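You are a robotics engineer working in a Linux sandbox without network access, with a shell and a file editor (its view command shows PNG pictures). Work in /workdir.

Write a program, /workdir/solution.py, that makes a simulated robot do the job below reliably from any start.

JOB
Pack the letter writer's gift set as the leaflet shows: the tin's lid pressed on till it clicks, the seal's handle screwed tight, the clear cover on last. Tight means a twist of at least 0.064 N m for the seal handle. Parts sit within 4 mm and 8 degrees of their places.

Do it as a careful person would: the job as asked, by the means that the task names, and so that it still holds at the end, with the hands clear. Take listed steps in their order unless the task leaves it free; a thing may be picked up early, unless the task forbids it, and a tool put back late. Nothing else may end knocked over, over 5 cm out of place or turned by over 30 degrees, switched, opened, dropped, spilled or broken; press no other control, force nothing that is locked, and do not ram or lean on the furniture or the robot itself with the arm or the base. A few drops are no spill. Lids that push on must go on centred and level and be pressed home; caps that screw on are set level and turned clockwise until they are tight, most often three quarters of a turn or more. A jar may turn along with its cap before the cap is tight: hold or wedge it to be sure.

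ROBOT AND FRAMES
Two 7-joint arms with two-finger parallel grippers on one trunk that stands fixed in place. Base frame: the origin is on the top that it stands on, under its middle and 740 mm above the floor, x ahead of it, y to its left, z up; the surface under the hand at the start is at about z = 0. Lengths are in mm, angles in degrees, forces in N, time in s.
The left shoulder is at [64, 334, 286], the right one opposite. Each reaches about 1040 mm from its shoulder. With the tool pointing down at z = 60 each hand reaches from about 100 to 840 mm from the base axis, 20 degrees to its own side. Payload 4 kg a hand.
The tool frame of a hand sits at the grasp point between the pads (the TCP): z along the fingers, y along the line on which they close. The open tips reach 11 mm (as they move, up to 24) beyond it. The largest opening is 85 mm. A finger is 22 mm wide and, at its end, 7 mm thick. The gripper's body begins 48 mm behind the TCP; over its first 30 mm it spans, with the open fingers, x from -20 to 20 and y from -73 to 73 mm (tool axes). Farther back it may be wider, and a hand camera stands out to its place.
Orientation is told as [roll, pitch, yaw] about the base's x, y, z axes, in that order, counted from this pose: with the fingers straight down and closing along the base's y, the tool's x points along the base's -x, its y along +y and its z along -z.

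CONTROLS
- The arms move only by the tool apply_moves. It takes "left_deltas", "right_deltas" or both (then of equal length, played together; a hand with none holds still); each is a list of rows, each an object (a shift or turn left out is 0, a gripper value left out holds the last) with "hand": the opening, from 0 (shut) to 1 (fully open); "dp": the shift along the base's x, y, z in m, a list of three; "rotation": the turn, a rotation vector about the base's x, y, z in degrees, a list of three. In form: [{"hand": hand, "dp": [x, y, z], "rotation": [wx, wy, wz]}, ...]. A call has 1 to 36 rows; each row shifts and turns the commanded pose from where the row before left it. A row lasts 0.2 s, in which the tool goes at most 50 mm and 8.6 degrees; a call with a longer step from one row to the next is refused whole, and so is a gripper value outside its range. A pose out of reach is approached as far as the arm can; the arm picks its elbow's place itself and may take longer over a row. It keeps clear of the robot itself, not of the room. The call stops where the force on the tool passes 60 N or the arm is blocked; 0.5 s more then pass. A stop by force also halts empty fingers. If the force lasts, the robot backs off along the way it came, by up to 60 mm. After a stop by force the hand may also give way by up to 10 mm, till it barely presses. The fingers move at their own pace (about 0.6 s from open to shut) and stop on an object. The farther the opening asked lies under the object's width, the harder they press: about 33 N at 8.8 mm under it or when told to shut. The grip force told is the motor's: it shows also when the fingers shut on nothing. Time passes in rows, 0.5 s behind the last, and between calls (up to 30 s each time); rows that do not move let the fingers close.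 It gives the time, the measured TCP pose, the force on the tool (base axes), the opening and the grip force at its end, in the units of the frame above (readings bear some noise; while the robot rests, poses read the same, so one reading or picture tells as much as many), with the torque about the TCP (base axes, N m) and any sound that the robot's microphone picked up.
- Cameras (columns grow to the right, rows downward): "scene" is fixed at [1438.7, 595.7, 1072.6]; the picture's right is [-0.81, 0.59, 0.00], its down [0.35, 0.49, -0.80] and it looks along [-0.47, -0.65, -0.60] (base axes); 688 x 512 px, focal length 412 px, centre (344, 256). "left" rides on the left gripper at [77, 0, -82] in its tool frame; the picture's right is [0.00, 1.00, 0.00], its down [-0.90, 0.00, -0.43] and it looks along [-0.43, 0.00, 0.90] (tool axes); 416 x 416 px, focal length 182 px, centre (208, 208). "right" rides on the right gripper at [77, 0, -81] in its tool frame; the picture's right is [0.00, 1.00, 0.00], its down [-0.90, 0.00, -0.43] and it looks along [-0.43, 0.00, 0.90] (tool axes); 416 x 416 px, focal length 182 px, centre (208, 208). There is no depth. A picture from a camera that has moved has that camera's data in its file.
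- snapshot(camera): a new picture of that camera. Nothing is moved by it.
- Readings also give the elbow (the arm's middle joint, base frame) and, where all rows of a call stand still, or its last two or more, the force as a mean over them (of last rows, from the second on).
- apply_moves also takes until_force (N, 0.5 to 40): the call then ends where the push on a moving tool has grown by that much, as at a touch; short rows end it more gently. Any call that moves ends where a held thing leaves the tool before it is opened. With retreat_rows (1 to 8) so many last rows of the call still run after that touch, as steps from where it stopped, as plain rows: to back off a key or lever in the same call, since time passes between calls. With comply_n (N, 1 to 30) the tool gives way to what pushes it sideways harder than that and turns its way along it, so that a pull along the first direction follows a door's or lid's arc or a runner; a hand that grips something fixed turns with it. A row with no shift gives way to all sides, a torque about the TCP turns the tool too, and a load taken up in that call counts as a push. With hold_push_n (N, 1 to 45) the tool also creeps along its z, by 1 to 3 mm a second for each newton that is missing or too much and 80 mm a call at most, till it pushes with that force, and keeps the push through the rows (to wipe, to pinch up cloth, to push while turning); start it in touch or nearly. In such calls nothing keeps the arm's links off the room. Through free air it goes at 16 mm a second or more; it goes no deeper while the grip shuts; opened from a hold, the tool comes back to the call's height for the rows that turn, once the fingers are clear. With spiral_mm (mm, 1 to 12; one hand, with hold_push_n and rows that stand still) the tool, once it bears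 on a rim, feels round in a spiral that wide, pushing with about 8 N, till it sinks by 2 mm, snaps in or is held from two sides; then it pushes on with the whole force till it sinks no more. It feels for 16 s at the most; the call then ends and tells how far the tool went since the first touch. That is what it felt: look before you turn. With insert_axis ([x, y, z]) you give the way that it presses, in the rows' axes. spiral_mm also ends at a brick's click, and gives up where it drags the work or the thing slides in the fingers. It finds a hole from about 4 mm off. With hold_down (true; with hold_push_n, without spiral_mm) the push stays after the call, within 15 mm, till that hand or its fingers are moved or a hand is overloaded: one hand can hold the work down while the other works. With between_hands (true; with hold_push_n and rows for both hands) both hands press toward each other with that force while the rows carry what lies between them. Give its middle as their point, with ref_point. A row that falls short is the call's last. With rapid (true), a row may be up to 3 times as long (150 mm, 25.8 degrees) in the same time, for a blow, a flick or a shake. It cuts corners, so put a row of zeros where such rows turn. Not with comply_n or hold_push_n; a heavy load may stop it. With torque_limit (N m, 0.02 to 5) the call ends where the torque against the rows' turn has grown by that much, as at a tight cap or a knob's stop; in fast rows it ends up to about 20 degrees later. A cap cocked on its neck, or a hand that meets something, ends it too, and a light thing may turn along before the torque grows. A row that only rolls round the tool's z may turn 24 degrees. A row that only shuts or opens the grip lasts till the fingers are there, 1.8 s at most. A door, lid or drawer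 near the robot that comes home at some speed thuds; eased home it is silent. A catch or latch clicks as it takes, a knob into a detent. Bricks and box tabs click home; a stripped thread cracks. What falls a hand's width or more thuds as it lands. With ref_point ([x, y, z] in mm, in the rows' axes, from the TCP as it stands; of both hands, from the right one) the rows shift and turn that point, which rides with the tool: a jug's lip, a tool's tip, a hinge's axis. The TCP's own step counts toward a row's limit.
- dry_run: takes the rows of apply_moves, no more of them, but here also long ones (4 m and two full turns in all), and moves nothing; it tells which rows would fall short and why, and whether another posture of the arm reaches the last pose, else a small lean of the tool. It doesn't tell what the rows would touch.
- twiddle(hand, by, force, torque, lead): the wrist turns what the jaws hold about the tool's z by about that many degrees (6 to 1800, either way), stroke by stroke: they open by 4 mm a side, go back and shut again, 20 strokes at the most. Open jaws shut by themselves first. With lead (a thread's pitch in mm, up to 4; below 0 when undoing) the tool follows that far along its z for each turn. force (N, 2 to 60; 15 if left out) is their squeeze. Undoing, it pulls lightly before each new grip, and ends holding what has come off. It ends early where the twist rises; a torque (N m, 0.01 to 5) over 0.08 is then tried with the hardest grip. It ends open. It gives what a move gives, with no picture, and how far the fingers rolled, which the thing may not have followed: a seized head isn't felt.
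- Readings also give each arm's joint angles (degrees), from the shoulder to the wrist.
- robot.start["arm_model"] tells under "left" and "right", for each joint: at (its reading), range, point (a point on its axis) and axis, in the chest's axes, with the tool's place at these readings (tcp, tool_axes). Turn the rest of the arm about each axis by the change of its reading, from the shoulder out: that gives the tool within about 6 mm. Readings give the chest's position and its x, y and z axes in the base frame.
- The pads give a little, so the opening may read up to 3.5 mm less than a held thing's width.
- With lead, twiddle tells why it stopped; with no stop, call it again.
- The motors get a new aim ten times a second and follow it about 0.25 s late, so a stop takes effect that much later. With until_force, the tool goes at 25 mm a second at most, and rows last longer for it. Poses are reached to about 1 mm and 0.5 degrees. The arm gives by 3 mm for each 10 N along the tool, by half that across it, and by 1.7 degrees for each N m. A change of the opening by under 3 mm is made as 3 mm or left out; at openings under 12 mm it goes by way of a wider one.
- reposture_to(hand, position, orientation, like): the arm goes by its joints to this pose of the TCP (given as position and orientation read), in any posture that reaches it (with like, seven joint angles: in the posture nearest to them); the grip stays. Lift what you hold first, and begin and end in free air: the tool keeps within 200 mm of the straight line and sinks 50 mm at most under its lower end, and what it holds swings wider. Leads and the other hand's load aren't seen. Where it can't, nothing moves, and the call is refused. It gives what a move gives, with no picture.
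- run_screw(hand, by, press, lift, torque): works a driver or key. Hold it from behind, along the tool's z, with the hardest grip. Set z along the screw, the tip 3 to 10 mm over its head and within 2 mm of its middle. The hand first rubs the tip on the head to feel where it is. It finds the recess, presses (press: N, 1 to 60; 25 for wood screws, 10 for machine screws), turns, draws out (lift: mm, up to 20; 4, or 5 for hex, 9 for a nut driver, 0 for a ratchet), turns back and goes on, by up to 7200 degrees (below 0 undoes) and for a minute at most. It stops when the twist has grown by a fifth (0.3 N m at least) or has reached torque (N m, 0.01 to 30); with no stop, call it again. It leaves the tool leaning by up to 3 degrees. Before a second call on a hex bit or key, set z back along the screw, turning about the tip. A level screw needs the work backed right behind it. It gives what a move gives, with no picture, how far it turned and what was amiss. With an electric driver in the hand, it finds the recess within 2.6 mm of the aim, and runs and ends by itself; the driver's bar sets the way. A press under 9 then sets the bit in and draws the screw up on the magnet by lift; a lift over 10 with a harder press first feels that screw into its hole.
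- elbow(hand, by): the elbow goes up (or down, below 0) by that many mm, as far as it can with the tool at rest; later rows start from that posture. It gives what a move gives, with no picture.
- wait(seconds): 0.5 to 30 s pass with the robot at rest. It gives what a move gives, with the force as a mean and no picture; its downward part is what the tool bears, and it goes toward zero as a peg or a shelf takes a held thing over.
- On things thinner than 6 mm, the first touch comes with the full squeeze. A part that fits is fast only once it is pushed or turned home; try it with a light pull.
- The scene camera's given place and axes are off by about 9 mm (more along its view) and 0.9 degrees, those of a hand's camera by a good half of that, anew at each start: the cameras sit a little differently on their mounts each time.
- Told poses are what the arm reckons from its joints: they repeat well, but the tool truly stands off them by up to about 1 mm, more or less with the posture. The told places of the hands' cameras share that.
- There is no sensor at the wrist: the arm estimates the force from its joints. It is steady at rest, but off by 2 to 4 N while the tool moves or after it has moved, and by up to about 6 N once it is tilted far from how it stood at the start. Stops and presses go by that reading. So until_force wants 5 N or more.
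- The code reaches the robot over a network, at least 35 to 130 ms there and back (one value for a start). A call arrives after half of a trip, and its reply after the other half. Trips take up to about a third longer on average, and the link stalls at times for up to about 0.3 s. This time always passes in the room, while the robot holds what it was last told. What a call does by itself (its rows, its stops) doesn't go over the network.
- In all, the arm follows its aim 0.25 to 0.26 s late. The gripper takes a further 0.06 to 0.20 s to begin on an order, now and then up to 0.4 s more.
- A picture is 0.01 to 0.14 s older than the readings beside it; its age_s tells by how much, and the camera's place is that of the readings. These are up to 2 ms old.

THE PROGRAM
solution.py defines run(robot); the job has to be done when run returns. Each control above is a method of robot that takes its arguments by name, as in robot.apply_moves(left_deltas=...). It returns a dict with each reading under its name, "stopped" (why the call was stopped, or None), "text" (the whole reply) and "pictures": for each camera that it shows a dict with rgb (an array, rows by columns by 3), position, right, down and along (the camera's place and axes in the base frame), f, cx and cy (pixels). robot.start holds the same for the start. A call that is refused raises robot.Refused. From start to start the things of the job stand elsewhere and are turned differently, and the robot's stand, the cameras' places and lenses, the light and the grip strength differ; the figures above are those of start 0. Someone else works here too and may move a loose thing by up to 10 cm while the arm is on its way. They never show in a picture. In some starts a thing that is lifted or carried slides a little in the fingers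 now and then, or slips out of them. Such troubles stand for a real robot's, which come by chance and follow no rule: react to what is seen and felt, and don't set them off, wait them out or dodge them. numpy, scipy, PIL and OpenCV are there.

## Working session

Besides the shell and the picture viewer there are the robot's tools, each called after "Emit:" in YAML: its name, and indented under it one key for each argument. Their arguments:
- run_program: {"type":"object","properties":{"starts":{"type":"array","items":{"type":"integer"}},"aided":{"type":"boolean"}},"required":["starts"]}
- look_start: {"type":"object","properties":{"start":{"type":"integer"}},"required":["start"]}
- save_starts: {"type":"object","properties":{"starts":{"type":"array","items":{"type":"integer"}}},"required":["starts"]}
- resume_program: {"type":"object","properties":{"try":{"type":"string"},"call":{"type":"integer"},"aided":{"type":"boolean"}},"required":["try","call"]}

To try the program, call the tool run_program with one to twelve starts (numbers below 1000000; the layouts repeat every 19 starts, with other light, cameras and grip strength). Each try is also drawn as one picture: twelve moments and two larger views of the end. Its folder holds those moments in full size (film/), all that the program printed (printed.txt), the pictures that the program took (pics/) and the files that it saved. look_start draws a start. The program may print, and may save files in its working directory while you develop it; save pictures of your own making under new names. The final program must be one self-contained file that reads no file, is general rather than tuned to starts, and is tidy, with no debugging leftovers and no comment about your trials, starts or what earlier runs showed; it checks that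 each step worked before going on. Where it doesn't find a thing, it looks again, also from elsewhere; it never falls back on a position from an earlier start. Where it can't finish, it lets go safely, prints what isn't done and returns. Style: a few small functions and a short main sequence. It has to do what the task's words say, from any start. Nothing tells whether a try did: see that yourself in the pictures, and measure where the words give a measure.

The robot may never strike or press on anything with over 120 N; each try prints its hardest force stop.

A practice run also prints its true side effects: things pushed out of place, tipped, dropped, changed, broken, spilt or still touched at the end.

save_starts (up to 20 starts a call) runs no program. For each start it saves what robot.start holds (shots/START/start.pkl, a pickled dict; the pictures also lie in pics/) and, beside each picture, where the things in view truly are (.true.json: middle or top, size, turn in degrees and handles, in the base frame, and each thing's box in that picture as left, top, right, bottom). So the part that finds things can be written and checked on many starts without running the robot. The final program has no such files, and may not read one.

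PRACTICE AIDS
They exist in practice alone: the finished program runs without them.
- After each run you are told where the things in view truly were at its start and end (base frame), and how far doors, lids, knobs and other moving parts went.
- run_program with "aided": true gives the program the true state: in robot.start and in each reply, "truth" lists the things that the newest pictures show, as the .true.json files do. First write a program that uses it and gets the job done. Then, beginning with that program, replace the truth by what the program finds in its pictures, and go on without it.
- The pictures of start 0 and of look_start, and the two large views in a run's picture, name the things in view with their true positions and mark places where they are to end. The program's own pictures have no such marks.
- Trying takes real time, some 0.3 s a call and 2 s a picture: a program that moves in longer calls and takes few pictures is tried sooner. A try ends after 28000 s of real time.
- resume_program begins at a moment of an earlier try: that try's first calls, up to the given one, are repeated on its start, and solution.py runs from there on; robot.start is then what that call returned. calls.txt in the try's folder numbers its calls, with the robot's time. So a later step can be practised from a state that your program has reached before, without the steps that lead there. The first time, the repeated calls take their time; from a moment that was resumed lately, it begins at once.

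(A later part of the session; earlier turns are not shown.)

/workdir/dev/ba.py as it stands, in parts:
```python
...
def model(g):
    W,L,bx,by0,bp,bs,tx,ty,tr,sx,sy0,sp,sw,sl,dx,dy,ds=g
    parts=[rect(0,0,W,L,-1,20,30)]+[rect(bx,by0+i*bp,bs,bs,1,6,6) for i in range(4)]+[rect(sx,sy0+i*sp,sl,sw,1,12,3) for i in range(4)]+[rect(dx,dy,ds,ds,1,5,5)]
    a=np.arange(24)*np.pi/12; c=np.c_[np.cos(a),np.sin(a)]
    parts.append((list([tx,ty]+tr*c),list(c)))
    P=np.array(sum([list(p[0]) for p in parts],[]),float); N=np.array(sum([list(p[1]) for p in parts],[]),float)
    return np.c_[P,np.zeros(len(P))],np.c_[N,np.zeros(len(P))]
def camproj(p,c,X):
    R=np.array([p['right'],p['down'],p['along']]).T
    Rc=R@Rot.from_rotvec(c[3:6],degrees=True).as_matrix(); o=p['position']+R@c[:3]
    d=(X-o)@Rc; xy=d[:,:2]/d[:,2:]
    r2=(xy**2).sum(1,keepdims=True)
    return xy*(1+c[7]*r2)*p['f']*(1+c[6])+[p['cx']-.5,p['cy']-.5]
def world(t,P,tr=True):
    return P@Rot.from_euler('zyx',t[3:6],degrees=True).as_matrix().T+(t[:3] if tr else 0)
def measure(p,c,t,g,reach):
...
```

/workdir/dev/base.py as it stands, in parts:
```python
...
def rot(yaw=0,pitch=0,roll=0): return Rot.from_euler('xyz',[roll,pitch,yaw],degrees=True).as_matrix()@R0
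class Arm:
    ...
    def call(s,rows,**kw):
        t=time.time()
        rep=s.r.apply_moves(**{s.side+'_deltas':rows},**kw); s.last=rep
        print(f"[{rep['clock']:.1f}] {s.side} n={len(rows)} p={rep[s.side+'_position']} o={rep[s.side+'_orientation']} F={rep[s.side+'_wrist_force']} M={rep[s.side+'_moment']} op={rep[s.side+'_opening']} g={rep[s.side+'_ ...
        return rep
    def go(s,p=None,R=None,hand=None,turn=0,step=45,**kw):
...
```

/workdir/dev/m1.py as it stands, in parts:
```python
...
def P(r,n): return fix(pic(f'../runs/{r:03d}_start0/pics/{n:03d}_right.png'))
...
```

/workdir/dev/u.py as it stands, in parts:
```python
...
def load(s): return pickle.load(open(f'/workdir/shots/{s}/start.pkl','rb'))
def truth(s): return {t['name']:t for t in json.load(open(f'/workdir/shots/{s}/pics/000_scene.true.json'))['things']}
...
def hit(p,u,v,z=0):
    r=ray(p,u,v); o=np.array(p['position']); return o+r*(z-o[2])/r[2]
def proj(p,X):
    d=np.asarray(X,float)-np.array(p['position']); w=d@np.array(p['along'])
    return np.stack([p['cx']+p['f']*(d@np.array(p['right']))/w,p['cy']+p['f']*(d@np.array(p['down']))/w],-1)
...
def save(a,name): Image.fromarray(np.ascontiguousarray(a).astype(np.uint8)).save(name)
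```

View /tmp/a.png

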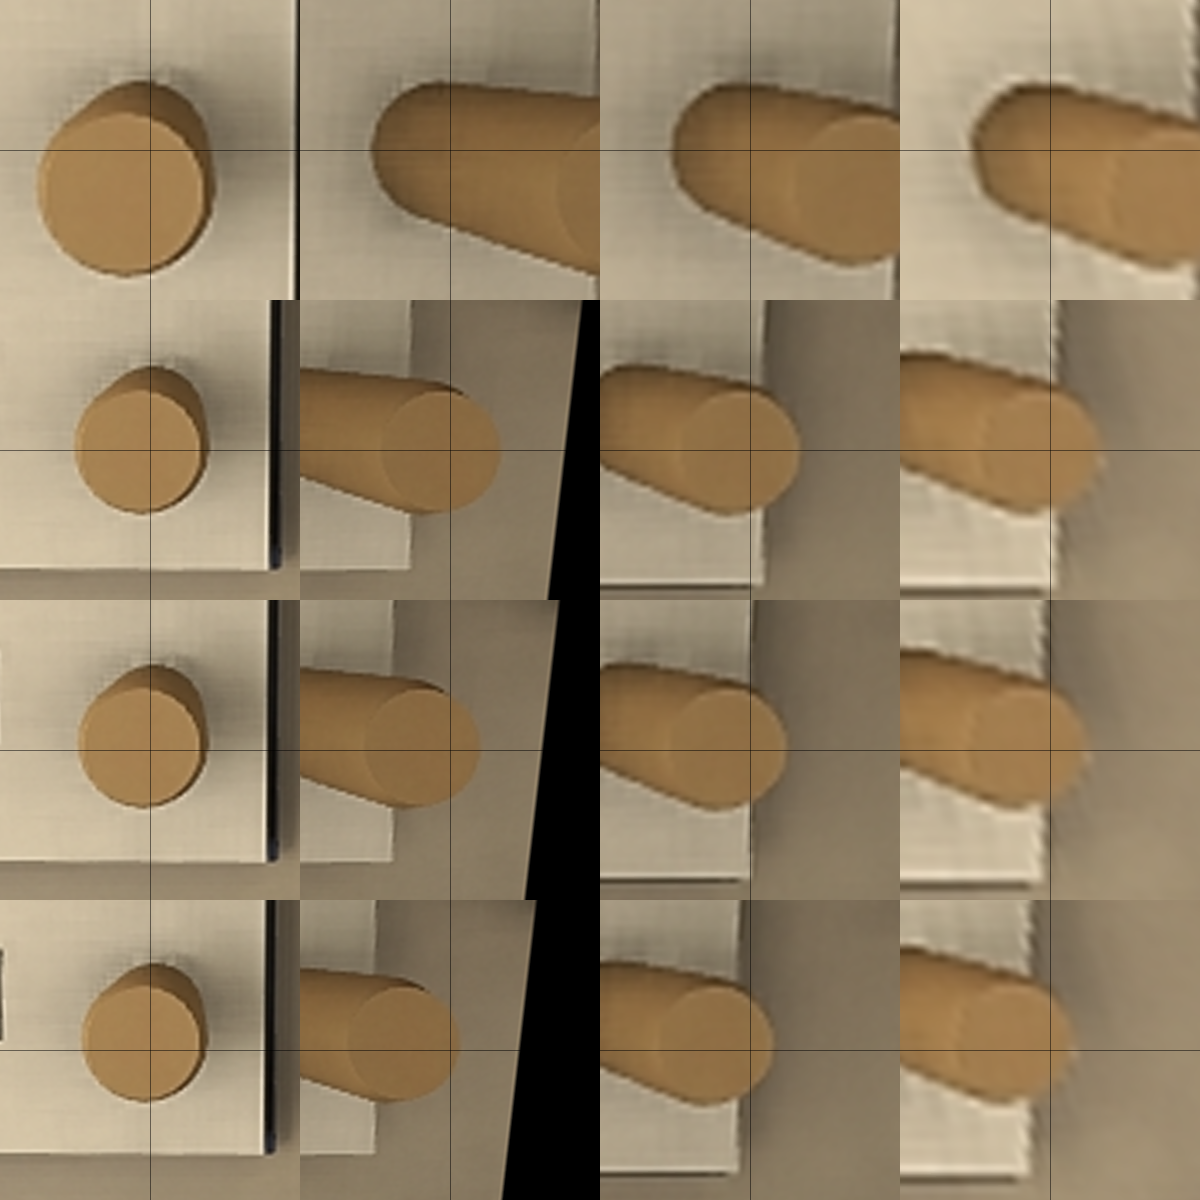

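```bash
cd /workdir/dev; cat > t1.py <<'E'
from u import *
import ba, time
from scipy.optimize import least_squares
from scipy.spatial.transform import Rotation as Rot
G=np.array([150,230,-45,-88,42,32,-45,86,19.8,30,-98,29,17,72,30,28,26.])
def templ():
    t=np.zeros((170,250),np.uint8); t[10:160,10:240]=255
    def r(x,y,w,l): t[int(85+x-w/2):int(85+x+w/2),int(125+y-l/2):int(125+y+l/2)]=0
    for i in range(4): r(-45,-88+42*i,32,32); r(30,-98+29*i,72,17)
    r(30,28,26,26); cv2.circle(t,(125+86,85-45),20,0,-1); cv2.circle(t,(125+84,85+35),14,0,-1)
    return cv2.resize(t,None,fx=1/3,fy=1/3,interpolation=cv2.INTER_AREA).astype(np.float32)
def find(p):
    T=templ(); best=(-1,)
    g=p['rgb'].astype(np.float32).mean(2)
    A,B=np.meshgrid(np.arange(-450,450,3.),np.arange(-450,450,3.),indexing='ij')
    c=hit(p,208,150,20)
    for yaw in range(0,360,4):
        R=Rot.from_euler('z',yaw,degrees=True).as_matrix()
        X=c+np.stack([A,B,0*A],-1)@R.T; uv=proj(p,X).astype(np.float32)-.5
        o=cv2.remap(g,uv[...,0],uv[...,1],cv2.INTER_LINEAR,borderValue=100)
        s=cv2.matchTemplate(o,T,cv2.TM_CCOEFF_NORMED); i,j=np.unravel_index(s.argmax(),s.shape)
        if s[i,j]>best[0]: best=(s[i,j],X[i+T.shape[0]//2,j+T.shape[1]//2],yaw)
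    return best
out={}
for s in range(19):
    d=load(s); p=d['pictures']['right']; t0=time.time(); sc,c,yaw=find(p)
    t=np.r_[c,yaw,0,0]; P,_=ba.model(G); z=np.zeros(8)
    for reach in (4,3,2):
        ok,q,n=ba.measure(p,z,t,G,reach)
        t[:4]=least_squares(lambda x:((ba.camproj(p,z,ba.world(np.r_[x,0,0],P[ok]))-q[ok])*n[ok]).sum(1),t[:4],loss='cauchy',f_scale=.4).x
    print(s,round(sc,2),t[:4].round(1),ok.mean().round(2),round(time.time()-t0,1)); out[s]=t[:4]
pickle.dump(out,open('trays.pkl','wb'))
E
python3 t1.py
```

```text
0 0.86 [ 4.228e+02  3.600e+00  2.360e+01 -2.000e-01] 0.99 0.4
1 0.85 [ 4.212e+02 -2.000e-01  2.250e+01 -0.000e+00] 0.99 0.4
2 0.8 [ 442.7 -129.8   14.5   44.1] 1.0 0.4
3 0.89 [ 421.5 -104.6   20.     0. ] 1.0 0.4
4 0.82 [ 431.8 -127.2   24.3   45.4] 1.0 0.4
5 0.89 [ 4.201e+02 -4.400e+00  2.280e+01  1.000e-01] 1.0 0.4
6 0.81 [ 436.  -126.    17.    45.4] 1.0 0.4
7 0.77 [ 436.3 -132.8   10.6   45.1] 1.0 0.4
8 0.84 [4.191e+02 3.100e+00 2.440e+01 3.000e-01] 1.0 0.4
9 0.85 [ 429.6 -130.4   22.8   45. ] 1.0 0.4
10 0.86 [4.185e+02 2.600e+00 2.470e+01 2.000e-01] 0.99 0.4
11 0.8 [ 452.4 -127.3   10.5   44.6] 1.0 0.4
12 0.8 [ 4.188e+02 -9.830e+01  1.500e+01  1.000e-01] 1.0 0.3
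13 0.9 [423.7  -3.5  22.3  -0. ] 0.99 0.4
14 0.79 [413.7   2.2  15.9   0.5] 0.87 0.4
15 0.81 [4.193e+02 1.500e+00 1.520e+01 2.000e-01] 0.99 0.4
16 0.86 [ 440.6 -129.1   22.3   45.3] 1.0 0.5
17 0.82 [ 4.195e+02 -3.100e+00  2.860e+01  4.000e-01] 0.99 0.4
18 0.84 [4.219e+02 1.300e+00 1.920e+01 1.000e-01] 1.0 0.4
```

```bash
cd /workdir/dev; cat > t2.py <<'E'
from u import *
from scipy.spatial.transform import Rotation as Rot
tr=pickle.load(open('trays.pkl','rb'))
ims=[]
allp=np.full((420,560,3),255,np.uint8)
for s in range(19):
    d=load(s); t=tr[s]; R=Rot.from_euler('z',t[3],degrees=True).as_matrix(); c=np.r_[t[:2],0]
    A,B=np.meshgrid(np.arange(-450,300,4.),np.arange(-500,700,4.),indexing='ij')
    X=c+np.stack([A,B,0*A],-1)@R.T; o=np.zeros(A.shape+(3,),np.uint8)
    for k in ('scene','left','right'):
        p=d['pictures'][k]; uv=proj(p,X).astype(np.float32)-.5; w=(X-p['position'])@p['along']
        ok=(w>0)&(uv>0).all(-1)&(uv[...,0]<p['cx']*2-1)&(uv[...,1]<(511 if k=='scene' else 245))
        o[ok]=cv2.remap(p['rgb'],uv[...,0],uv[...,1],cv2.INTER_LINEAR)[ok]
    def px(P,k=4): q=R.T@(np.r_[P[:2],0]-c); return int((q[1]+500)/k),int((q[0]+450)/k)
    for b in ([60,330],[60,-330],[0,0]): cv2.circle(o,px(b),12 if b[0] else 3,(255,0,0),1)
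    for x in (-100,-150): cv2.line(o,(0,int((x+450)/4)),(20,int((x+450)/4)),(255,255,0))
    cv2.putText(o,str(s),(3,14),0,.5,(255,255,0),1); ims.append(o)
    for n,v in truth(s).items():
        cv2.circle(allp,px(v['centre'],2.2),8 if 'cover' in n else 3,(255,0,0) if t[3]>20 else (0,0,255) if t[1]<-50 else (0,160,0),1)
    for b in ([60,330],[60,-330],[0,0]): cv2.circle(allp,px(b,2.2),25 if b[0] else 8,(0,0,0),1)
    Q=np.array([R.T@(np.r_[v['centre'][:2],0]-c) for n,v in truth(s).items()])[:,:2]
    D=np.linalg.norm(Q[:,None]-Q[None],axis=-1)+np.eye(16)*999
    print(s,Q.min(0).round(),Q.max(0).round(),'cover',Q[13].round(),round(truth(s)['clear cover']['yaw']-t[3]),'min gap',D.min().round())
cv2.rectangle(allp,(int(385/2.2),int(375/2.2)),(int(615/2.2),int(525/2.2)),(0,0,0))
ims.append(ims[0]*0)
save(np.vstack([np.hstack(ims[i:i+4]) for i in range(0,20,4)]),'/tmp/a.png'); save(allp,'/tmp/b.png')
E
python3 t2.py
```

```text
0 [-122. -370.] [225. 404.] cover [  63. -279.] 77 min gap 54.0
1 [-102. -328.] [192. 439.] cover [ -39. -328.] 180 min gap 52.0
2 [-165. -292.] [210. 412.] cover [  39. -292.] 4 min gap 59.0
3 [-204. -293.] [214. 458.] cover [ -56. -293.] 71 min gap 81.0
4 [-141. -343.] [222. 415.] cover [  -9. -289.] 95 min gap 69.0
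5 [-154. -393.] [209. 503.] cover [  25. -289.] 108 min gap 73.0
6 [ -62. -342.] [217. 453.] cover [  -1. -288.] 90 min gap 63.0
7 [-120. -294.] [207. 475.] cover [  27. -272.] 82 min gap 57.0
8 [-145. -385.] [217. 456.] cover [ -47. -356.] -180 min gap 50.0
9 [-223. -327.] [213. 356.] cover [  17. -323.] 94 min gap 54.0
10 [ -75. -421.] [211. 414.] cover [ -41. -309.] 88 min gap 76.0
11 [-125. -392.] [216. 438.] cover [ -11. -303.] 94 min gap 57.0
12 [ -52. -290.] [221. 430.] cover [ -52. -290.] -158 min gap 48.0
13 [-199. -293.] [223. 450.] cover [  -8. -284.] 92 min gap 74.0
14 [-117. -337.] [222. 489.] cover [ -55. -337.] 13 min gap 77.0
15 [-242. -355.] [191. 398.] cover [ -31. -312.] -110 min gap 64.0
16 [-172. -260.] [218. 461.] cover [ -21. -260.] 91 min gap 66.0
17 [-179. -403.] [237. 460.] cover [ -34. -307.] 89 min gap 75.0
18 [-146. -372.] [211. 477.] cover [   5. -282.] 91 min gap 56.0
```

View /tmp/a.png

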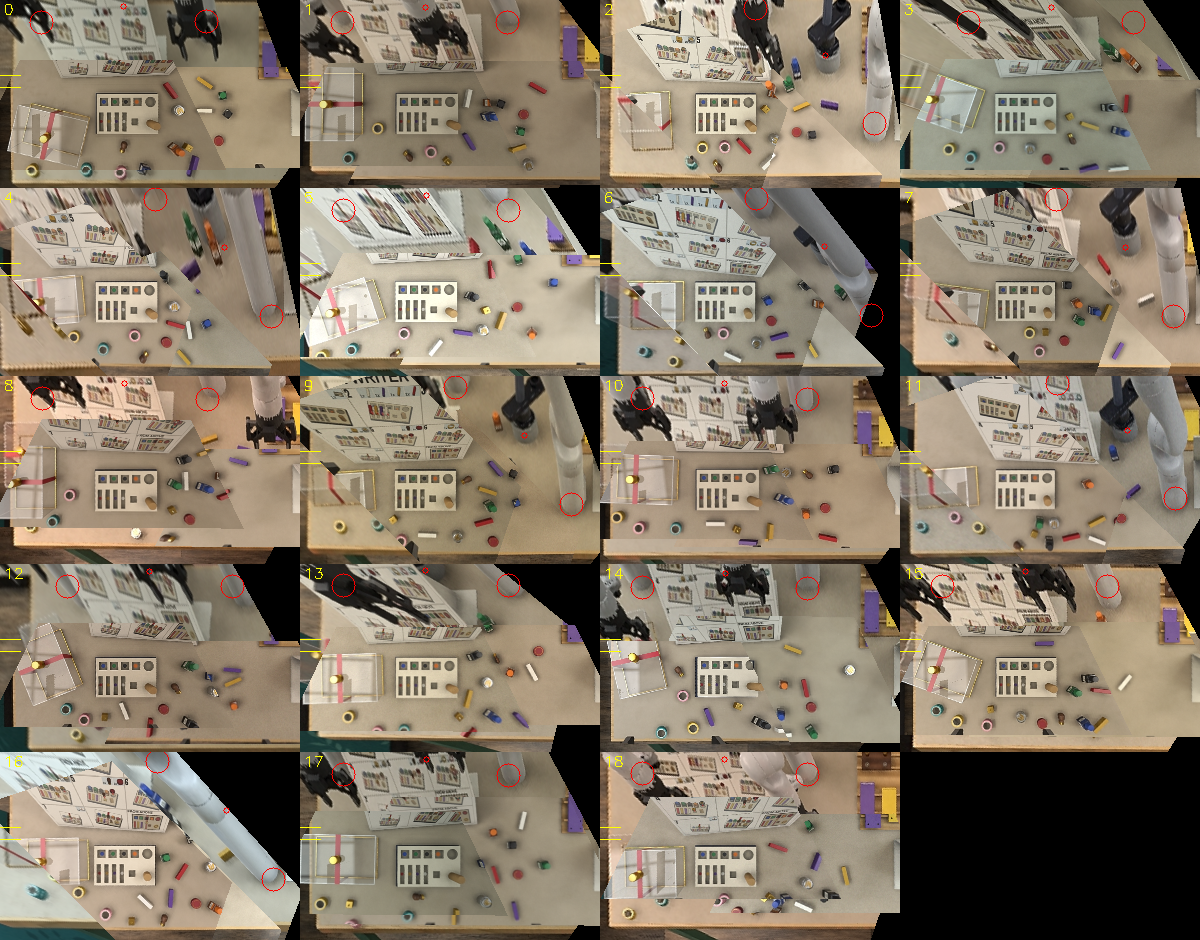

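View /tmp/b.png

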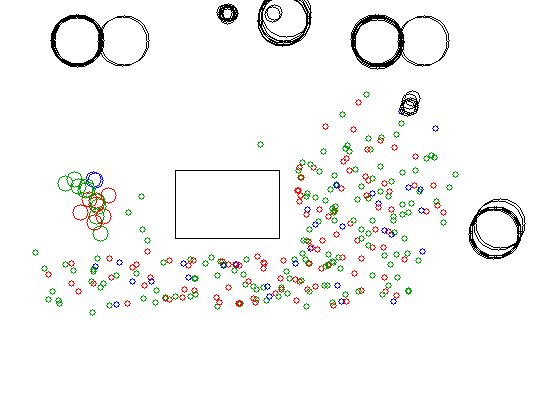

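```bash
cd /workdir; sed -i 's/        print(f"\[{rep/        log(f"[{rep/' dev/base.py; cat >> dev/base.py <<'E'
def log(*a):
    with open('log.txt','a') as f: print(*a,file=f)
E
cat > solution.py <<'E'
import sys; sys.path.insert(0,'/workdir/dev')
from base import *
def run(robot):
    a=Arm(robot,'right')
    def err():
        o=a.last['right_orientation']
        return a.p-np.array(a.last['right_position']), Rot.from_matrix(a.R@rot(o[2],o[1],o[0]).T).as_rotvec(degrees=True)
    for p in ([560,-90,120],[420,0,100],[500,80,150],[560,-90,60]):
        a.go(p,rot(-30)); log('err',err())
        a.call([{}]); log('err after wait',err())
        for i in range(3):
            e,w=err(); a.call([dict(dp=list(e/1000),rotation=list(w))]); log('err after corr',err())
    a.go([570,-90,60],rot(0))
    for w in (85,60,42,30,15,0):
        a.go([570,-90,32],hand=w/85); a.call([{}]*3)
        r=a.go([570,-90,0],step=2,until_force=5); log(r['text'].split('chest')[0][-400:]); log(robot.wait(seconds=.5)['right_position'])
        a.go(a.p+[0,0,1]); a.go(a.p+[0,0,1]); a.go(a.p+[0,0,1])
        a.go([570,-90,32]); robot.snapshot(camera='right')
    for w in (20,22,23,25,28,26,19,19,40):
        a.go(hand=w/85)
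    a.go([570,-90,120])
E
```

```text
(no output)
```

Emit:
run_program:
  starts: [0]

```text
start 0: the program ran to its end; ended at 80 s after 85 calls; force stops 0; side effects: none; picture: runs/004_start0/film.png
truly, at the start (base frame, mm): small blue ink bottle middle [633.0, 68.0, 23.0], turned -15.0 degrees; small green ink bottle middle [354.0, 390.0, 23.0], turned 98.0 degrees; small black ink bottle middle [422.0, 408.0, 23.0], turned -40.0 degrees; small orange ink bottle middle [554.0, 182.0, 23.0], turned -139.0 degrees; red wax stick middle [332.0, 170.0, 8.0], turned -54.0 degrees; gold wax stick middle [302.0, 320.0, 8.0], turned 145.0 degrees; purple wax stick middle [621.0, 262.0, 8.0], turned 76.0 degrees; white wax stick middle [411.0, 315.0, 8.0], turned 179.0 degrees; teal tape roll middle [637.0, -156.0, 8.0], turned 34.0 degrees; pink tape roll middle [648.0, -18.0, 8.0], turned 13.0 degrees; yellow tape roll middle [640.0, -367.0, 8.0], turned -36.0 degrees; nib tin middle [408.0, 197.0, 11.0], turned 114.0 degrees; seal die middle [552.0, 236.0, 12.0], turned 58.0 degrees; clear cover middle [485.0, -276.0, 46.0], turned 77.0 degrees; tin lid middle [533.0, 375.0, 5.0], turned -115.0 degrees; seal handle middle [548.0, -12.0, 12.0], turned -15.0 degrees
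truly, at the end (base frame, mm): small blue ink bottle middle [633.0, 68.0, 23.0], turned -15.0 degrees; small green ink bottle middle [354.0, 390.0, 23.0], turned 98.0 degrees; small black ink bottle middle [422.0, 408.0, 23.0], turned -40.0 degrees; small orange ink bottle middle [554.0, 182.0, 23.0], turned -139.0 degrees; red wax stick middle [332.0, 170.0, 8.0], turned -54.0 degrees; gold wax stick middle [302.0, 320.0, 8.0], turned 145.0 degrees; purple wax stick middle [621.0, 262.0, 8.0], turned 76.0 degrees; white wax stick middle [411.0, 315.0, 8.0], turned 179.0 degrees; teal tape roll middle [637.0, -156.0, 8.0], turned 34.0 degrees; pink tape roll middle [648.0, -18.0, 8.0], turned 13.0 degrees; yellow tape roll middle [640.0, -367.0, 8.0], turned -36.0 degrees; nib tin middle [408.0, 197.0, 11.0], turned 114.0 degrees; seal die middle [552.0, 236.0, 12.0], turned 58.0 degrees; clear cover middle [485.0, -276.0, 46.0], turned 77.0 degrees; tin lid middle [533.0, 375.0, 5.0], turned -115.0 degrees; seal handle middle [548.0, -12.0, 12.0], turned -15.0 degrees
```

```bash
cd /workdir; sed -e 's/ q=\[[^]]*\]//; s/pics=\[\]//; s/M=\[[^]]*\]//; s/array//g' runs/004_start0/log.txt | grep -v '^right_\|^left_\|^$' | cut -c1-230
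```

```text
[1.8] right n=5 p=[560.0, -89.9, 119.7] o=[0.0, 0.0, -29.9] F=[-1.4, -0.4, 1.4]  op=85.2 g=0.1 stop=None  rt=1.8
err (([ 0. , -0.1,  0.3]), ([ 0. ,  0. , -0.1]))
[2.5] right n=1 p=[559.5, -89.7, 119.6] o=[-0.1, 0.0, -29.8] F=[-1.8, -0.4, 1.6]  op=85.2 g=0.1 stop=None  rt=1.0
err after wait (([ 0.5, -0.3,  0.4]), ([ 0.08668972, -0.0498488 , -0.19999995]))
[3.3] right n=1 p=[560.6, -90.4, 120.7] o=[0.0, 0.0, -30.4] F=[-1.3, 0.6, 0.5]  op=85.2 g=0.1 stop=None  rt=1.0
err after corr (([-0.6,  0.4, -0.7]), ([0. , 0. , 0.4]))
[4.0] right n=1 p=[559.5, -89.7, 119.5] o=[0.0, 0.0, -29.8] F=[-0.4, 1.5, 1.9]  op=85.2 g=0.1 stop=None  rt=0.9
err after corr (([ 0.5, -0.3,  0.5]), ([ 0. ,  0. , -0.2]))
[4.8] right n=1 p=[559.6, -89.7, 119.6] o=[0.0, 0.0, -29.8] F=[-0.6, 1.6, 2.0]  op=85.2 g=0.1 stop=None  rt=0.9
err after corr (([ 0.4, -0.3,  0.4]), ([ 0. ,  0. , -0.2]))
[6.2] right n=4 p=[419.8, -0.5, 100.4] o=[-0.1, -0.3, -29.9] F=[0.7, -0.7, 0.7]  op=85.2 g=0.1 stop=None  rt=1.6
err (([ 0.2,  0.5, -0.4]), ([ 0.23641915,  0.21001409, -0.09973795]))
[6.9] right n=1 p=[420.5, -0.6, 100.0] o=[0.0, 0.0, -29.9] F=[0.5, -0.4, 0.9]  op=85.2 g=0.0 stop=None  rt=1.7
err after wait (([-0.5,  0.6,  0. ]), ([ 0. ,  0. , -0.1]))
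[7.7] right n=1 p=[419.6, -0.0, 100.0] o=[0.0, 0.0, -29.8] F=[-1.4, 0.0, 0.4]  op=85.2 g=0.1 stop=None  rt=0.7
err after corr (([0.4, 0. , 0. ]), ([ 0. ,  0. , -0.2]))
[8.4] right n=1 p=[420.0, 0.7, 100.1] o=[0.0, 0.0, -30.4] F=[-0.3, -1.0, 0.7]  op=85.2 g=0.1 stop=None  rt=0.8
err after corr (([ 0. , -0.7, -0.1]), ([0. , 0. , 0.4]))
[9.2] right n=1 p=[419.5, -0.3, 100.1] o=[-0.1, 0.0, -29.8] F=[0.4, 1.4, 1.7]  op=85.2 g=0.1 stop=None  rt=1.1
err after corr (([ 0.5,  0.3, -0.1]), ([ 0.08668972, -0.0498488 , -0.19999995]))
[10.4] right n=3 p=[500.0, 79.8, 150.2] o=[-0.2, 0.1, -29.8] F=[0.2, -0.1, -0.6]  op=85.2 g=0.0 stop=None  rt=1.4
err (([ 0. ,  0.2, -0.2]), ([ 0.12353065, -0.1863872 , -0.20017428]))
[11.1] right n=1 p=[499.8, 79.7, 150.2] o=[0.0, 0.0, -29.8] F=[-0.5, -0.2, -0.2]  op=85.2 g=0.0 stop=None  rt=0.9
err after wait (([ 0.2,  0.3, -0.2]), ([ 0. ,  0. , -0.2]))
[11.9] right n=1 p=[500.6, 80.7, 150.3] o=[0.0, 0.0, -29.8] F=[-0.4, 0.9, -0.4]  op=85.2 g=0.1 stop=None  rt=1.1
err after corr (([-0.6, -0.7, -0.3]), ([ 0. ,  0. , -0.2]))
[12.6] right n=1 p=[499.8, 79.7, 150.0] o=[0.0, 0.0, -30.3] F=[-1.0, 1.0, 0.0]  op=85.2 g=0.0 stop=None  rt=1.3
err after corr (([0.2, 0.3, 0. ]), ([0. , 0. , 0.3]))
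[13.4] right n=1 p=[499.8, 79.8, 150.1] o=[0.0, 0.0, -30.3] F=[-1.2, 1.0, 0.1]  op=85.2 g=0.1 stop=None  rt=1.3
err after corr (([ 0.2,  0.2, -0.1]), ([0. , 0. , 0.3]))
[15.0] right n=5 p=[559.7, -90.9, 59.5] o=[0.0, 0.1, -30.3] F=[-0.8, 1.4, 0.3]  op=85.2 g=0.2 stop=None  rt=2.7
err (([0.3, 0.9, 0.5]), ([-0.05022661, -0.08647144,  0.29999992]))
[15.7] right n=1 p=[559.6, -90.0, 59.9] o=[-0.1, 0.0, -30.3] F=[-0.8, 1.5, 0.6]  op=85.2 g=0.1 stop=None  rt=1.0
err after wait (([0.4, 0. , 0.1]), ([ 0.08647144, -0.05022661,  0.29999992]))
[16.5] right n=1 p=[559.6, -90.1, 59.9] o=[-0.1, 0.0, -29.8] F=[0.7, 0.3, -0.4]  op=85.2 g=0.1 stop=None  rt=1.0
err after corr (([0.4, 0.1, 0.1]), ([ 0.08668972, -0.0498488 , -0.19999995]))
[17.2] right n=1 p=[561.1, -90.2, 59.8] o=[0.5, -0.1, -29.9] F=[-1.9, 0.2, 1.0]  op=85.2 g=0.1 stop=None  rt=1.0
err after corr (([-1.1,  0.2,  0.2]), ([-0.38330655,  0.3362676 , -0.10043567]))
[18.0] right n=1 p=[559.5, -90.4, 59.5] o=[-0.1, 0.0, -29.8] F=[1.6, 1.6, 0.0]  op=85.2 g=0.0 stop=None  rt=1.3
err after corr (([0.5, 0.4, 0.5]), ([ 0.08668972, -0.0498488 , -0.19999995]))
[19.4] right n=4 p=[569.5, -89.6, 59.9] o=[-0.4, 0.2, 0.0] F=[-2.6, 1.9, 0.5]  op=85.2 g=0.0 stop=None  rt=1.9
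[20.1] right n=1 p=[569.9, -90.1, 32.0] o=[-0.3, 0.2, -0.1] F=[-0.2, -1.4, 2.1]  op=85.2 g=0.1 stop=None  rt=1.0
[21.3] right n=3 p=[569.7, -90.1, 32.0] o=[-0.3, 0.1, -0.1] F=[0.0, -1.5, 2.1]  op=85.2 g=0.0 stop=None  rt=1.4
[23.0] right n=16 p=[569.6, -90.0, 23.8] o=[-0.3, 0.2, -0.1] F=[-0.3, -0.7, 0.8]  op=85.2 g=0.0 stop=stopped in row 6 (right hand): the force on the tool changed by as much as was asked; the commanded pose now lies on the row's li
.4, -147.1]
right joints allow a turn about the tool's z of: [360.0, -60.0]
[569.7, -90.0, 23.9]
[24.8] right n=1 p=[569.8, -89.8, 25.0] o=[-0.3, 0.1, -0.1] F=[1.2, -0.6, 1.1]  op=85.2 g=0.3 stop=None  rt=1.0
[25.6] right n=1 p=[569.6, -90.0, 26.0] o=[-0.3, 0.1, -0.1] F=[1.0, 1.8, 0.9]  op=85.2 g=0.0 stop=None  rt=1.0
[26.3] right n=1 p=[569.8, -89.9, 27.2] o=[-0.3, 0.1, -0.1] F=[0.1, 0.7, -0.4]  op=85.2 g=0.1 stop=None  rt=1.0
[27.1] right n=1 p=[570.0, -90.2, 32.4] o=[-0.3, 0.1, -0.1] F=[0.2, 0.9, 1.1]  op=85.2 g=0.0 stop=None  rt=1.0
[28.3] right n=1 p=[570.0, -90.2, 32.3] o=[-0.3, 0.1, -0.1] F=[0.2, 0.5, 1.2]  op=60.1 g=0.1 stop=None  rt=1.0
[29.4] right n=3 p=[570.0, -90.2, 32.3] o=[-0.3, 0.1, -0.1] F=[0.2, 0.7, 1.1]  op=60.1 g=0.0 stop=None  rt=1.9
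[32.0] right n=16 p=[570.3, -90.0, 19.2] o=[-0.2, 0.2, -0.1] F=[-0.7, -1.9, 1.5]  op=60.5 g=0.0 stop=stopped in row 10 (right hand): the force on the tool changed by as much as was asked; the commanded pose now lies on the row's l
4, -147.1]
right joints allow a turn about the tool's z of: [360.0, -60.0]
[570.4, -89.8, 19.2]
[33.8] right n=1 p=[569.9, -89.4, 20.0] o=[-0.3, 0.2, -0.1] F=[0.1, 1.2, 1.7]  op=60.1 g=0.0 stop=None  rt=0.9
[34.6] right n=1 p=[570.4, -89.6, 21.0] o=[-0.3, 0.1, -0.1] F=[-1.7, 1.2, 2.4]  op=60.1 g=0.0 stop=None  rt=1.0
[35.3] right n=1 p=[570.5, -89.5, 21.2] o=[-0.3, 0.1, -0.1] F=[-1.2, 1.6, 1.8]  op=60.1 g=0.1 stop=None  rt=0.9
[36.1] right n=1 p=[570.0, -89.6, 31.7] o=[-0.3, 0.1, -0.1] F=[0.6, 1.1, 0.4]  op=60.1 g=0.0 stop=None  rt=0.8
[37.1] right n=1 p=[570.0, -89.6, 31.3] o=[-0.3, 0.1, -0.1] F=[0.7, 1.1, 0.3]  op=42.5 g=0.1 stop=None  rt=1.2
[38.3] right n=3 p=[570.1, -89.6, 31.4] o=[-0.3, 0.1, -0.1] F=[0.6, 1.3, 0.4]  op=42.5 g=0.1 stop=None  rt=1.1
[40.2] right n=16 p=[569.8, -90.3, 22.7] o=[-0.3, 0.1, -0.1] F=[-1.9, 0.6, 1.4]  op=41.9 g=0.0 stop=stopped in row 7 (right hand): the force on the tool changed by as much as was asked; the commanded pose now lies on the row's lin
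4, -147.1]
right joints allow a turn about the tool's z of: [360.0, -60.0]
[569.9, -90.2, 22.7]
[42.0] right n=1 p=[569.3, -89.3, 23.6] o=[-0.3, 0.1, -0.1] F=[0.1, 0.5, 0.7]  op=42.5 g=0.1 stop=None  rt=0.9
[42.8] right n=1 p=[570.1, -90.1, 24.6] o=[-0.3, 0.1, -0.1] F=[-0.6, -0.1, 0.7]  op=41.9 g=0.0 stop=None  rt=0.9
[43.5] right n=1 p=[569.5, -89.4, 26.0] o=[-0.3, 0.1, -0.1] F=[-1.1, 0.4, 0.9]  op=42.5 g=0.1 stop=None  rt=0.9
[44.3] right n=1 p=[569.7, -89.8, 31.7] o=[-0.3, 0.1, -0.1] F=[0.6, 0.9, 2.1]  op=41.9 g=0.0 stop=None  rt=0.9
[45.3] right n=1 p=[569.8, -89.9, 31.6] o=[-0.3, 0.1, -0.1] F=[0.6, 0.9, 2.2]  op=30.1 g=0.1 stop=None  rt=1.3
[46.5] right n=3 p=[569.8, -89.9, 31.6] o=[-0.3, 0.1, -0.1] F=[0.6, 0.9, 2.1]  op=30.1 g=0.1 stop=None  rt=1.6
[48.5] right n=16 p=[570.3, -89.8, 23.7] o=[-0.3, 0.1, -0.1] F=[0.4, -0.2, 2.5]  op=30.1 g=0.0 stop=stopped in row 7 (right hand): the force on the tool changed by as much as was asked; the commanded pose now lies on the row's lin
3.4, -147.1]
right joints allow a turn about the tool's z of: [360.0, -60.0]
[570.4, -89.7, 23.7]
[50.3] right n=1 p=[570.2, -89.3, 24.6] o=[-0.3, 0.1, -0.1] F=[-0.5, 1.0, 1.8]  op=30.1 g=0.1 stop=None  rt=0.9
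[51.1] right n=1 p=[570.5, -89.5, 25.9] o=[-0.3, 0.1, -0.1] F=[-0.9, -1.1, 1.0]  op=30.1 g=0.1 stop=None  rt=1.2
[51.8] right n=1 p=[570.5, -89.3, 27.1] o=[-0.3, 0.1, -0.1] F=[-0.5, 1.1, -0.7]  op=30.1 g=0.1 stop=None  rt=1.2
[52.6] right n=1 p=[569.9, -90.0, 31.9] o=[-0.3, 0.1, -0.1] F=[-1.8, 2.2, -0.4]  op=30.1 g=0.0 stop=None  rt=0.9
[53.6] right n=1 p=[569.9, -90.0, 31.7] o=[-0.3, 0.1, -0.1] F=[-1.8, 2.2, -0.6]  op=15.2 g=0.1 stop=None  rt=1.6
[54.8] right n=3 p=[570.0, -90.0, 31.8] o=[-0.3, 0.1, -0.1] F=[-1.8, 2.2, -0.5]  op=15.2 g=0.0 stop=None  rt=1.0
[56.6] right n=16 p=[570.1, -90.0, 24.3] o=[-0.3, 0.2, -0.1] F=[-1.0, 2.6, 2.2]  op=15.2 g=0.1 stop=stopped in row 6 (right hand): the force on the tool changed by as much as was asked; the commanded pose now lies on the row's lin
3.4, -147.1]
right joints allow a turn about the tool's z of: [360.0, -60.0]
[570.2, -89.8, 24.3]
[58.4] right n=1 p=[570.1, -89.6, 25.5] o=[-0.3, 0.1, -0.1] F=[-1.8, 0.7, -0.1]  op=15.2 g=0.0 stop=None  rt=1.4
[59.2] right n=1 p=[570.0, -89.6, 26.6] o=[-0.3, 0.1, -0.1] F=[-1.2, 0.6, 1.3]  op=15.2 g=0.2 stop=None  rt=1.4
[59.9] right n=1 p=[570.1, -89.7, 27.9] o=[-0.3, 0.1, -0.1] F=[-0.7, 0.6, 1.4]  op=15.2 g=0.0 stop=None  rt=0.7
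[60.7] right n=1 p=[569.8, -89.9, 32.4] o=[-0.3, 0.1, -0.1] F=[-0.5, 0.7, 0.6]  op=15.2 g=0.1 stop=None  rt=0.7
[61.7] right n=1 p=[569.8, -89.9, 32.2] o=[-0.3, 0.1, -0.1] F=[-0.7, 0.7, 0.4]  op=0.0 g=25.1 stop=None  rt=1.4
[62.9] right n=3 p=[569.9, -89.9, 32.2] o=[-0.3, 0.1, -0.1] F=[-0.6, 0.7, 0.5]  op=0.0 g=24.5 stop=None  rt=1.7
[64.8] right n=16 p=[569.5, -89.5, 24.1] o=[-0.3, 0.1, -0.1] F=[-0.3, 0.3, 1.9]  op=0.0 g=24.3 stop=stopped in row 7 (right hand): the force on the tool changed by as much as was asked; the commanded pose now lies on the row's lin
3.4, -147.1]
right joints allow a turn about the tool's z of: [360.0, -60.0]
[569.6, -89.4, 24.1]
[66.7] right n=1 p=[569.4, -89.5, 25.2] o=[-0.3, 0.1, -0.1] F=[0.5, 1.2, 2.5]  op=0.0 g=24.7 stop=None  rt=1.4
[67.4] right n=1 p=[569.8, -89.4, 26.3] o=[-0.3, 0.1, -0.1] F=[-0.3, 0.0, 1.1]  op=0.0 g=24.5 stop=None  rt=1.1
[68.2] right n=1 p=[569.9, -89.4, 27.3] o=[-0.3, 0.1, -0.1] F=[-0.5, 1.5, 0.6]  op=0.0 g=24.1 stop=None  rt=1.1
[68.9] right n=1 p=[570.0, -90.5, 31.9] o=[-0.3, 0.1, -0.1] F=[-0.6, 2.0, -0.4]  op=0.0 g=24.8 stop=None  rt=1.0
[70.1] right n=1 p=[570.1, -90.4, 31.7] o=[-0.3, 0.1, -0.1] F=[-0.9, 1.9, -0.5]  op=20.1 g=0.0 stop=None  rt=1.2
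[71.4] right n=1 p=[570.1, -90.4, 31.7] o=[-0.3, 0.1, -0.1] F=[-0.9, 2.1, -0.5]  op=22.9 g=0.1 stop=None  rt=1.1
[72.2] right n=1 p=[570.1, -90.4, 31.7] o=[-0.3, 0.1, -0.1] F=[-0.9, 1.8, -0.7]  op=22.9 g=0.0 stop=None  rt=1.1
[73.4] right n=1 p=[570.1, -90.4, 31.7] o=[-0.3, 0.1, -0.1] F=[-0.8, 1.9, -0.5]  op=26.0 g=0.0 stop=None  rt=1.2
[74.7] right n=1 p=[570.1, -90.4, 31.7] o=[-0.3, 0.1, -0.1] F=[-0.8, 1.9, -0.5]  op=28.8 g=0.1 stop=None  rt=1.4
[76.0] right n=1 p=[570.1, -90.4, 31.7] o=[-0.3, 0.1, -0.1] F=[-0.9, 2.0, -0.7]  op=26.0 g=0.0 stop=None  rt=1.1
[76.9] right n=1 p=[570.1, -90.4, 31.7] o=[-0.3, 0.1, -0.1] F=[-0.6, 1.8, -0.5]  op=18.9 g=0.0 stop=None  rt=0.8
[77.7] right n=1 p=[570.1, -90.4, 31.7] o=[-0.3, 0.1, -0.1] F=[-0.9, 1.9, -0.6]  op=18.9 g=0.1 stop=None  rt=1.1
[78.7] right n=1 p=[570.1, -90.4, 31.7] o=[-0.3, 0.1, -0.1] F=[-0.8, 1.9, -0.6]  op=40.0 g=0.1 stop=None  rt=1.3
[79.6] right n=2 p=[570.3, -90.6, 119.9] o=[-0.2, 0.1, -0.2] F=[-0.3, -0.6, -1.6]  op=40.0 g=0.1 stop=None  rt=1.7
```

```bash
cd /workdir/dev; cat > m2.py <<'E'
from m1 import *
def ring(r,z,n=32): a=np.arange(n)*2*np.pi/n; return np.c_[r*np.cos(a),r*np.sin(a),np.full(n,z)]
def sq(a,b,z): return np.array([[a,b,z],[-a,b,z],[-a,-b,z],[a,-b,z]],float)
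def view(p,c,R,loops,half=36,S=360):
    uv=proj(p,c+R@np.array([0,0,np.mean([l[:,2].mean() for l in loops])])); k=S/(2*half)
    M=np.array([[k,0,S/2-(uv[0]-.5)*k],[0,k,S/2-(uv[1]-.5)*k]])
    im=cv2.warpAffine(p['rgb'],M,(S,S),flags=cv2.INTER_CUBIC); im=np.clip(im*1.3,0,255).astype(np.uint8); raw=im.copy()
    for l in loops:
        q=(proj(p,c+l@R.T)-uv)*k+S/2
        cv2.polylines(im,[(q*16).astype(np.int32)],True,(0,255,255),1,cv2.LINE_AA,4)
    return np.vstack([raw,im])
Z=lambda y:Rot.from_euler('z',y,degrees=True).as_matrix()
if __name__=='__main__':
    bottle=[sq(15,15,0),sq(15,15,30),ring(11,34),ring(11,46)]
    die=[sq(12,12,0),sq(12,12,14),ring(3,14),ring(3,24)]
    off=np.array([.8,-.3,0])
    v=[view(P(2,28),off+[554,182,0],Z(-139),bottle,48),view(P(2,25),off+[554,182,0],Z(-139),bottle,32),view(P(2,28),off+[552,236,0],Z(58),die,28),view(P(2,25),off+[552,236,0],Z(58),die,20)]
    h=[ring(8.5,0),ring(8.5,8),ring(7,12),ring(12,24),ring(12,36),ring(8,41)]
    R=Z(-15)@Rot.from_euler('y',-84,degrees=True).as_matrix(); c=off+np.array([548,-12,12])-R@[0,0,20.5]
    w=[view(P(3,33),c,R,h,45),view(P(3,31),c,R,h,40),view(P(3,29),c,R,h,30),view(P(3,39),off+[637,-156,0],Z(0),[ring(21,0),ring(21,15),ring(15,15)],26)]
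    save(np.vstack([np.hstack(v),np.hstack(w)]),'/tmp/a.png')
E
python3 m2.py
```

```text
(no output)
```

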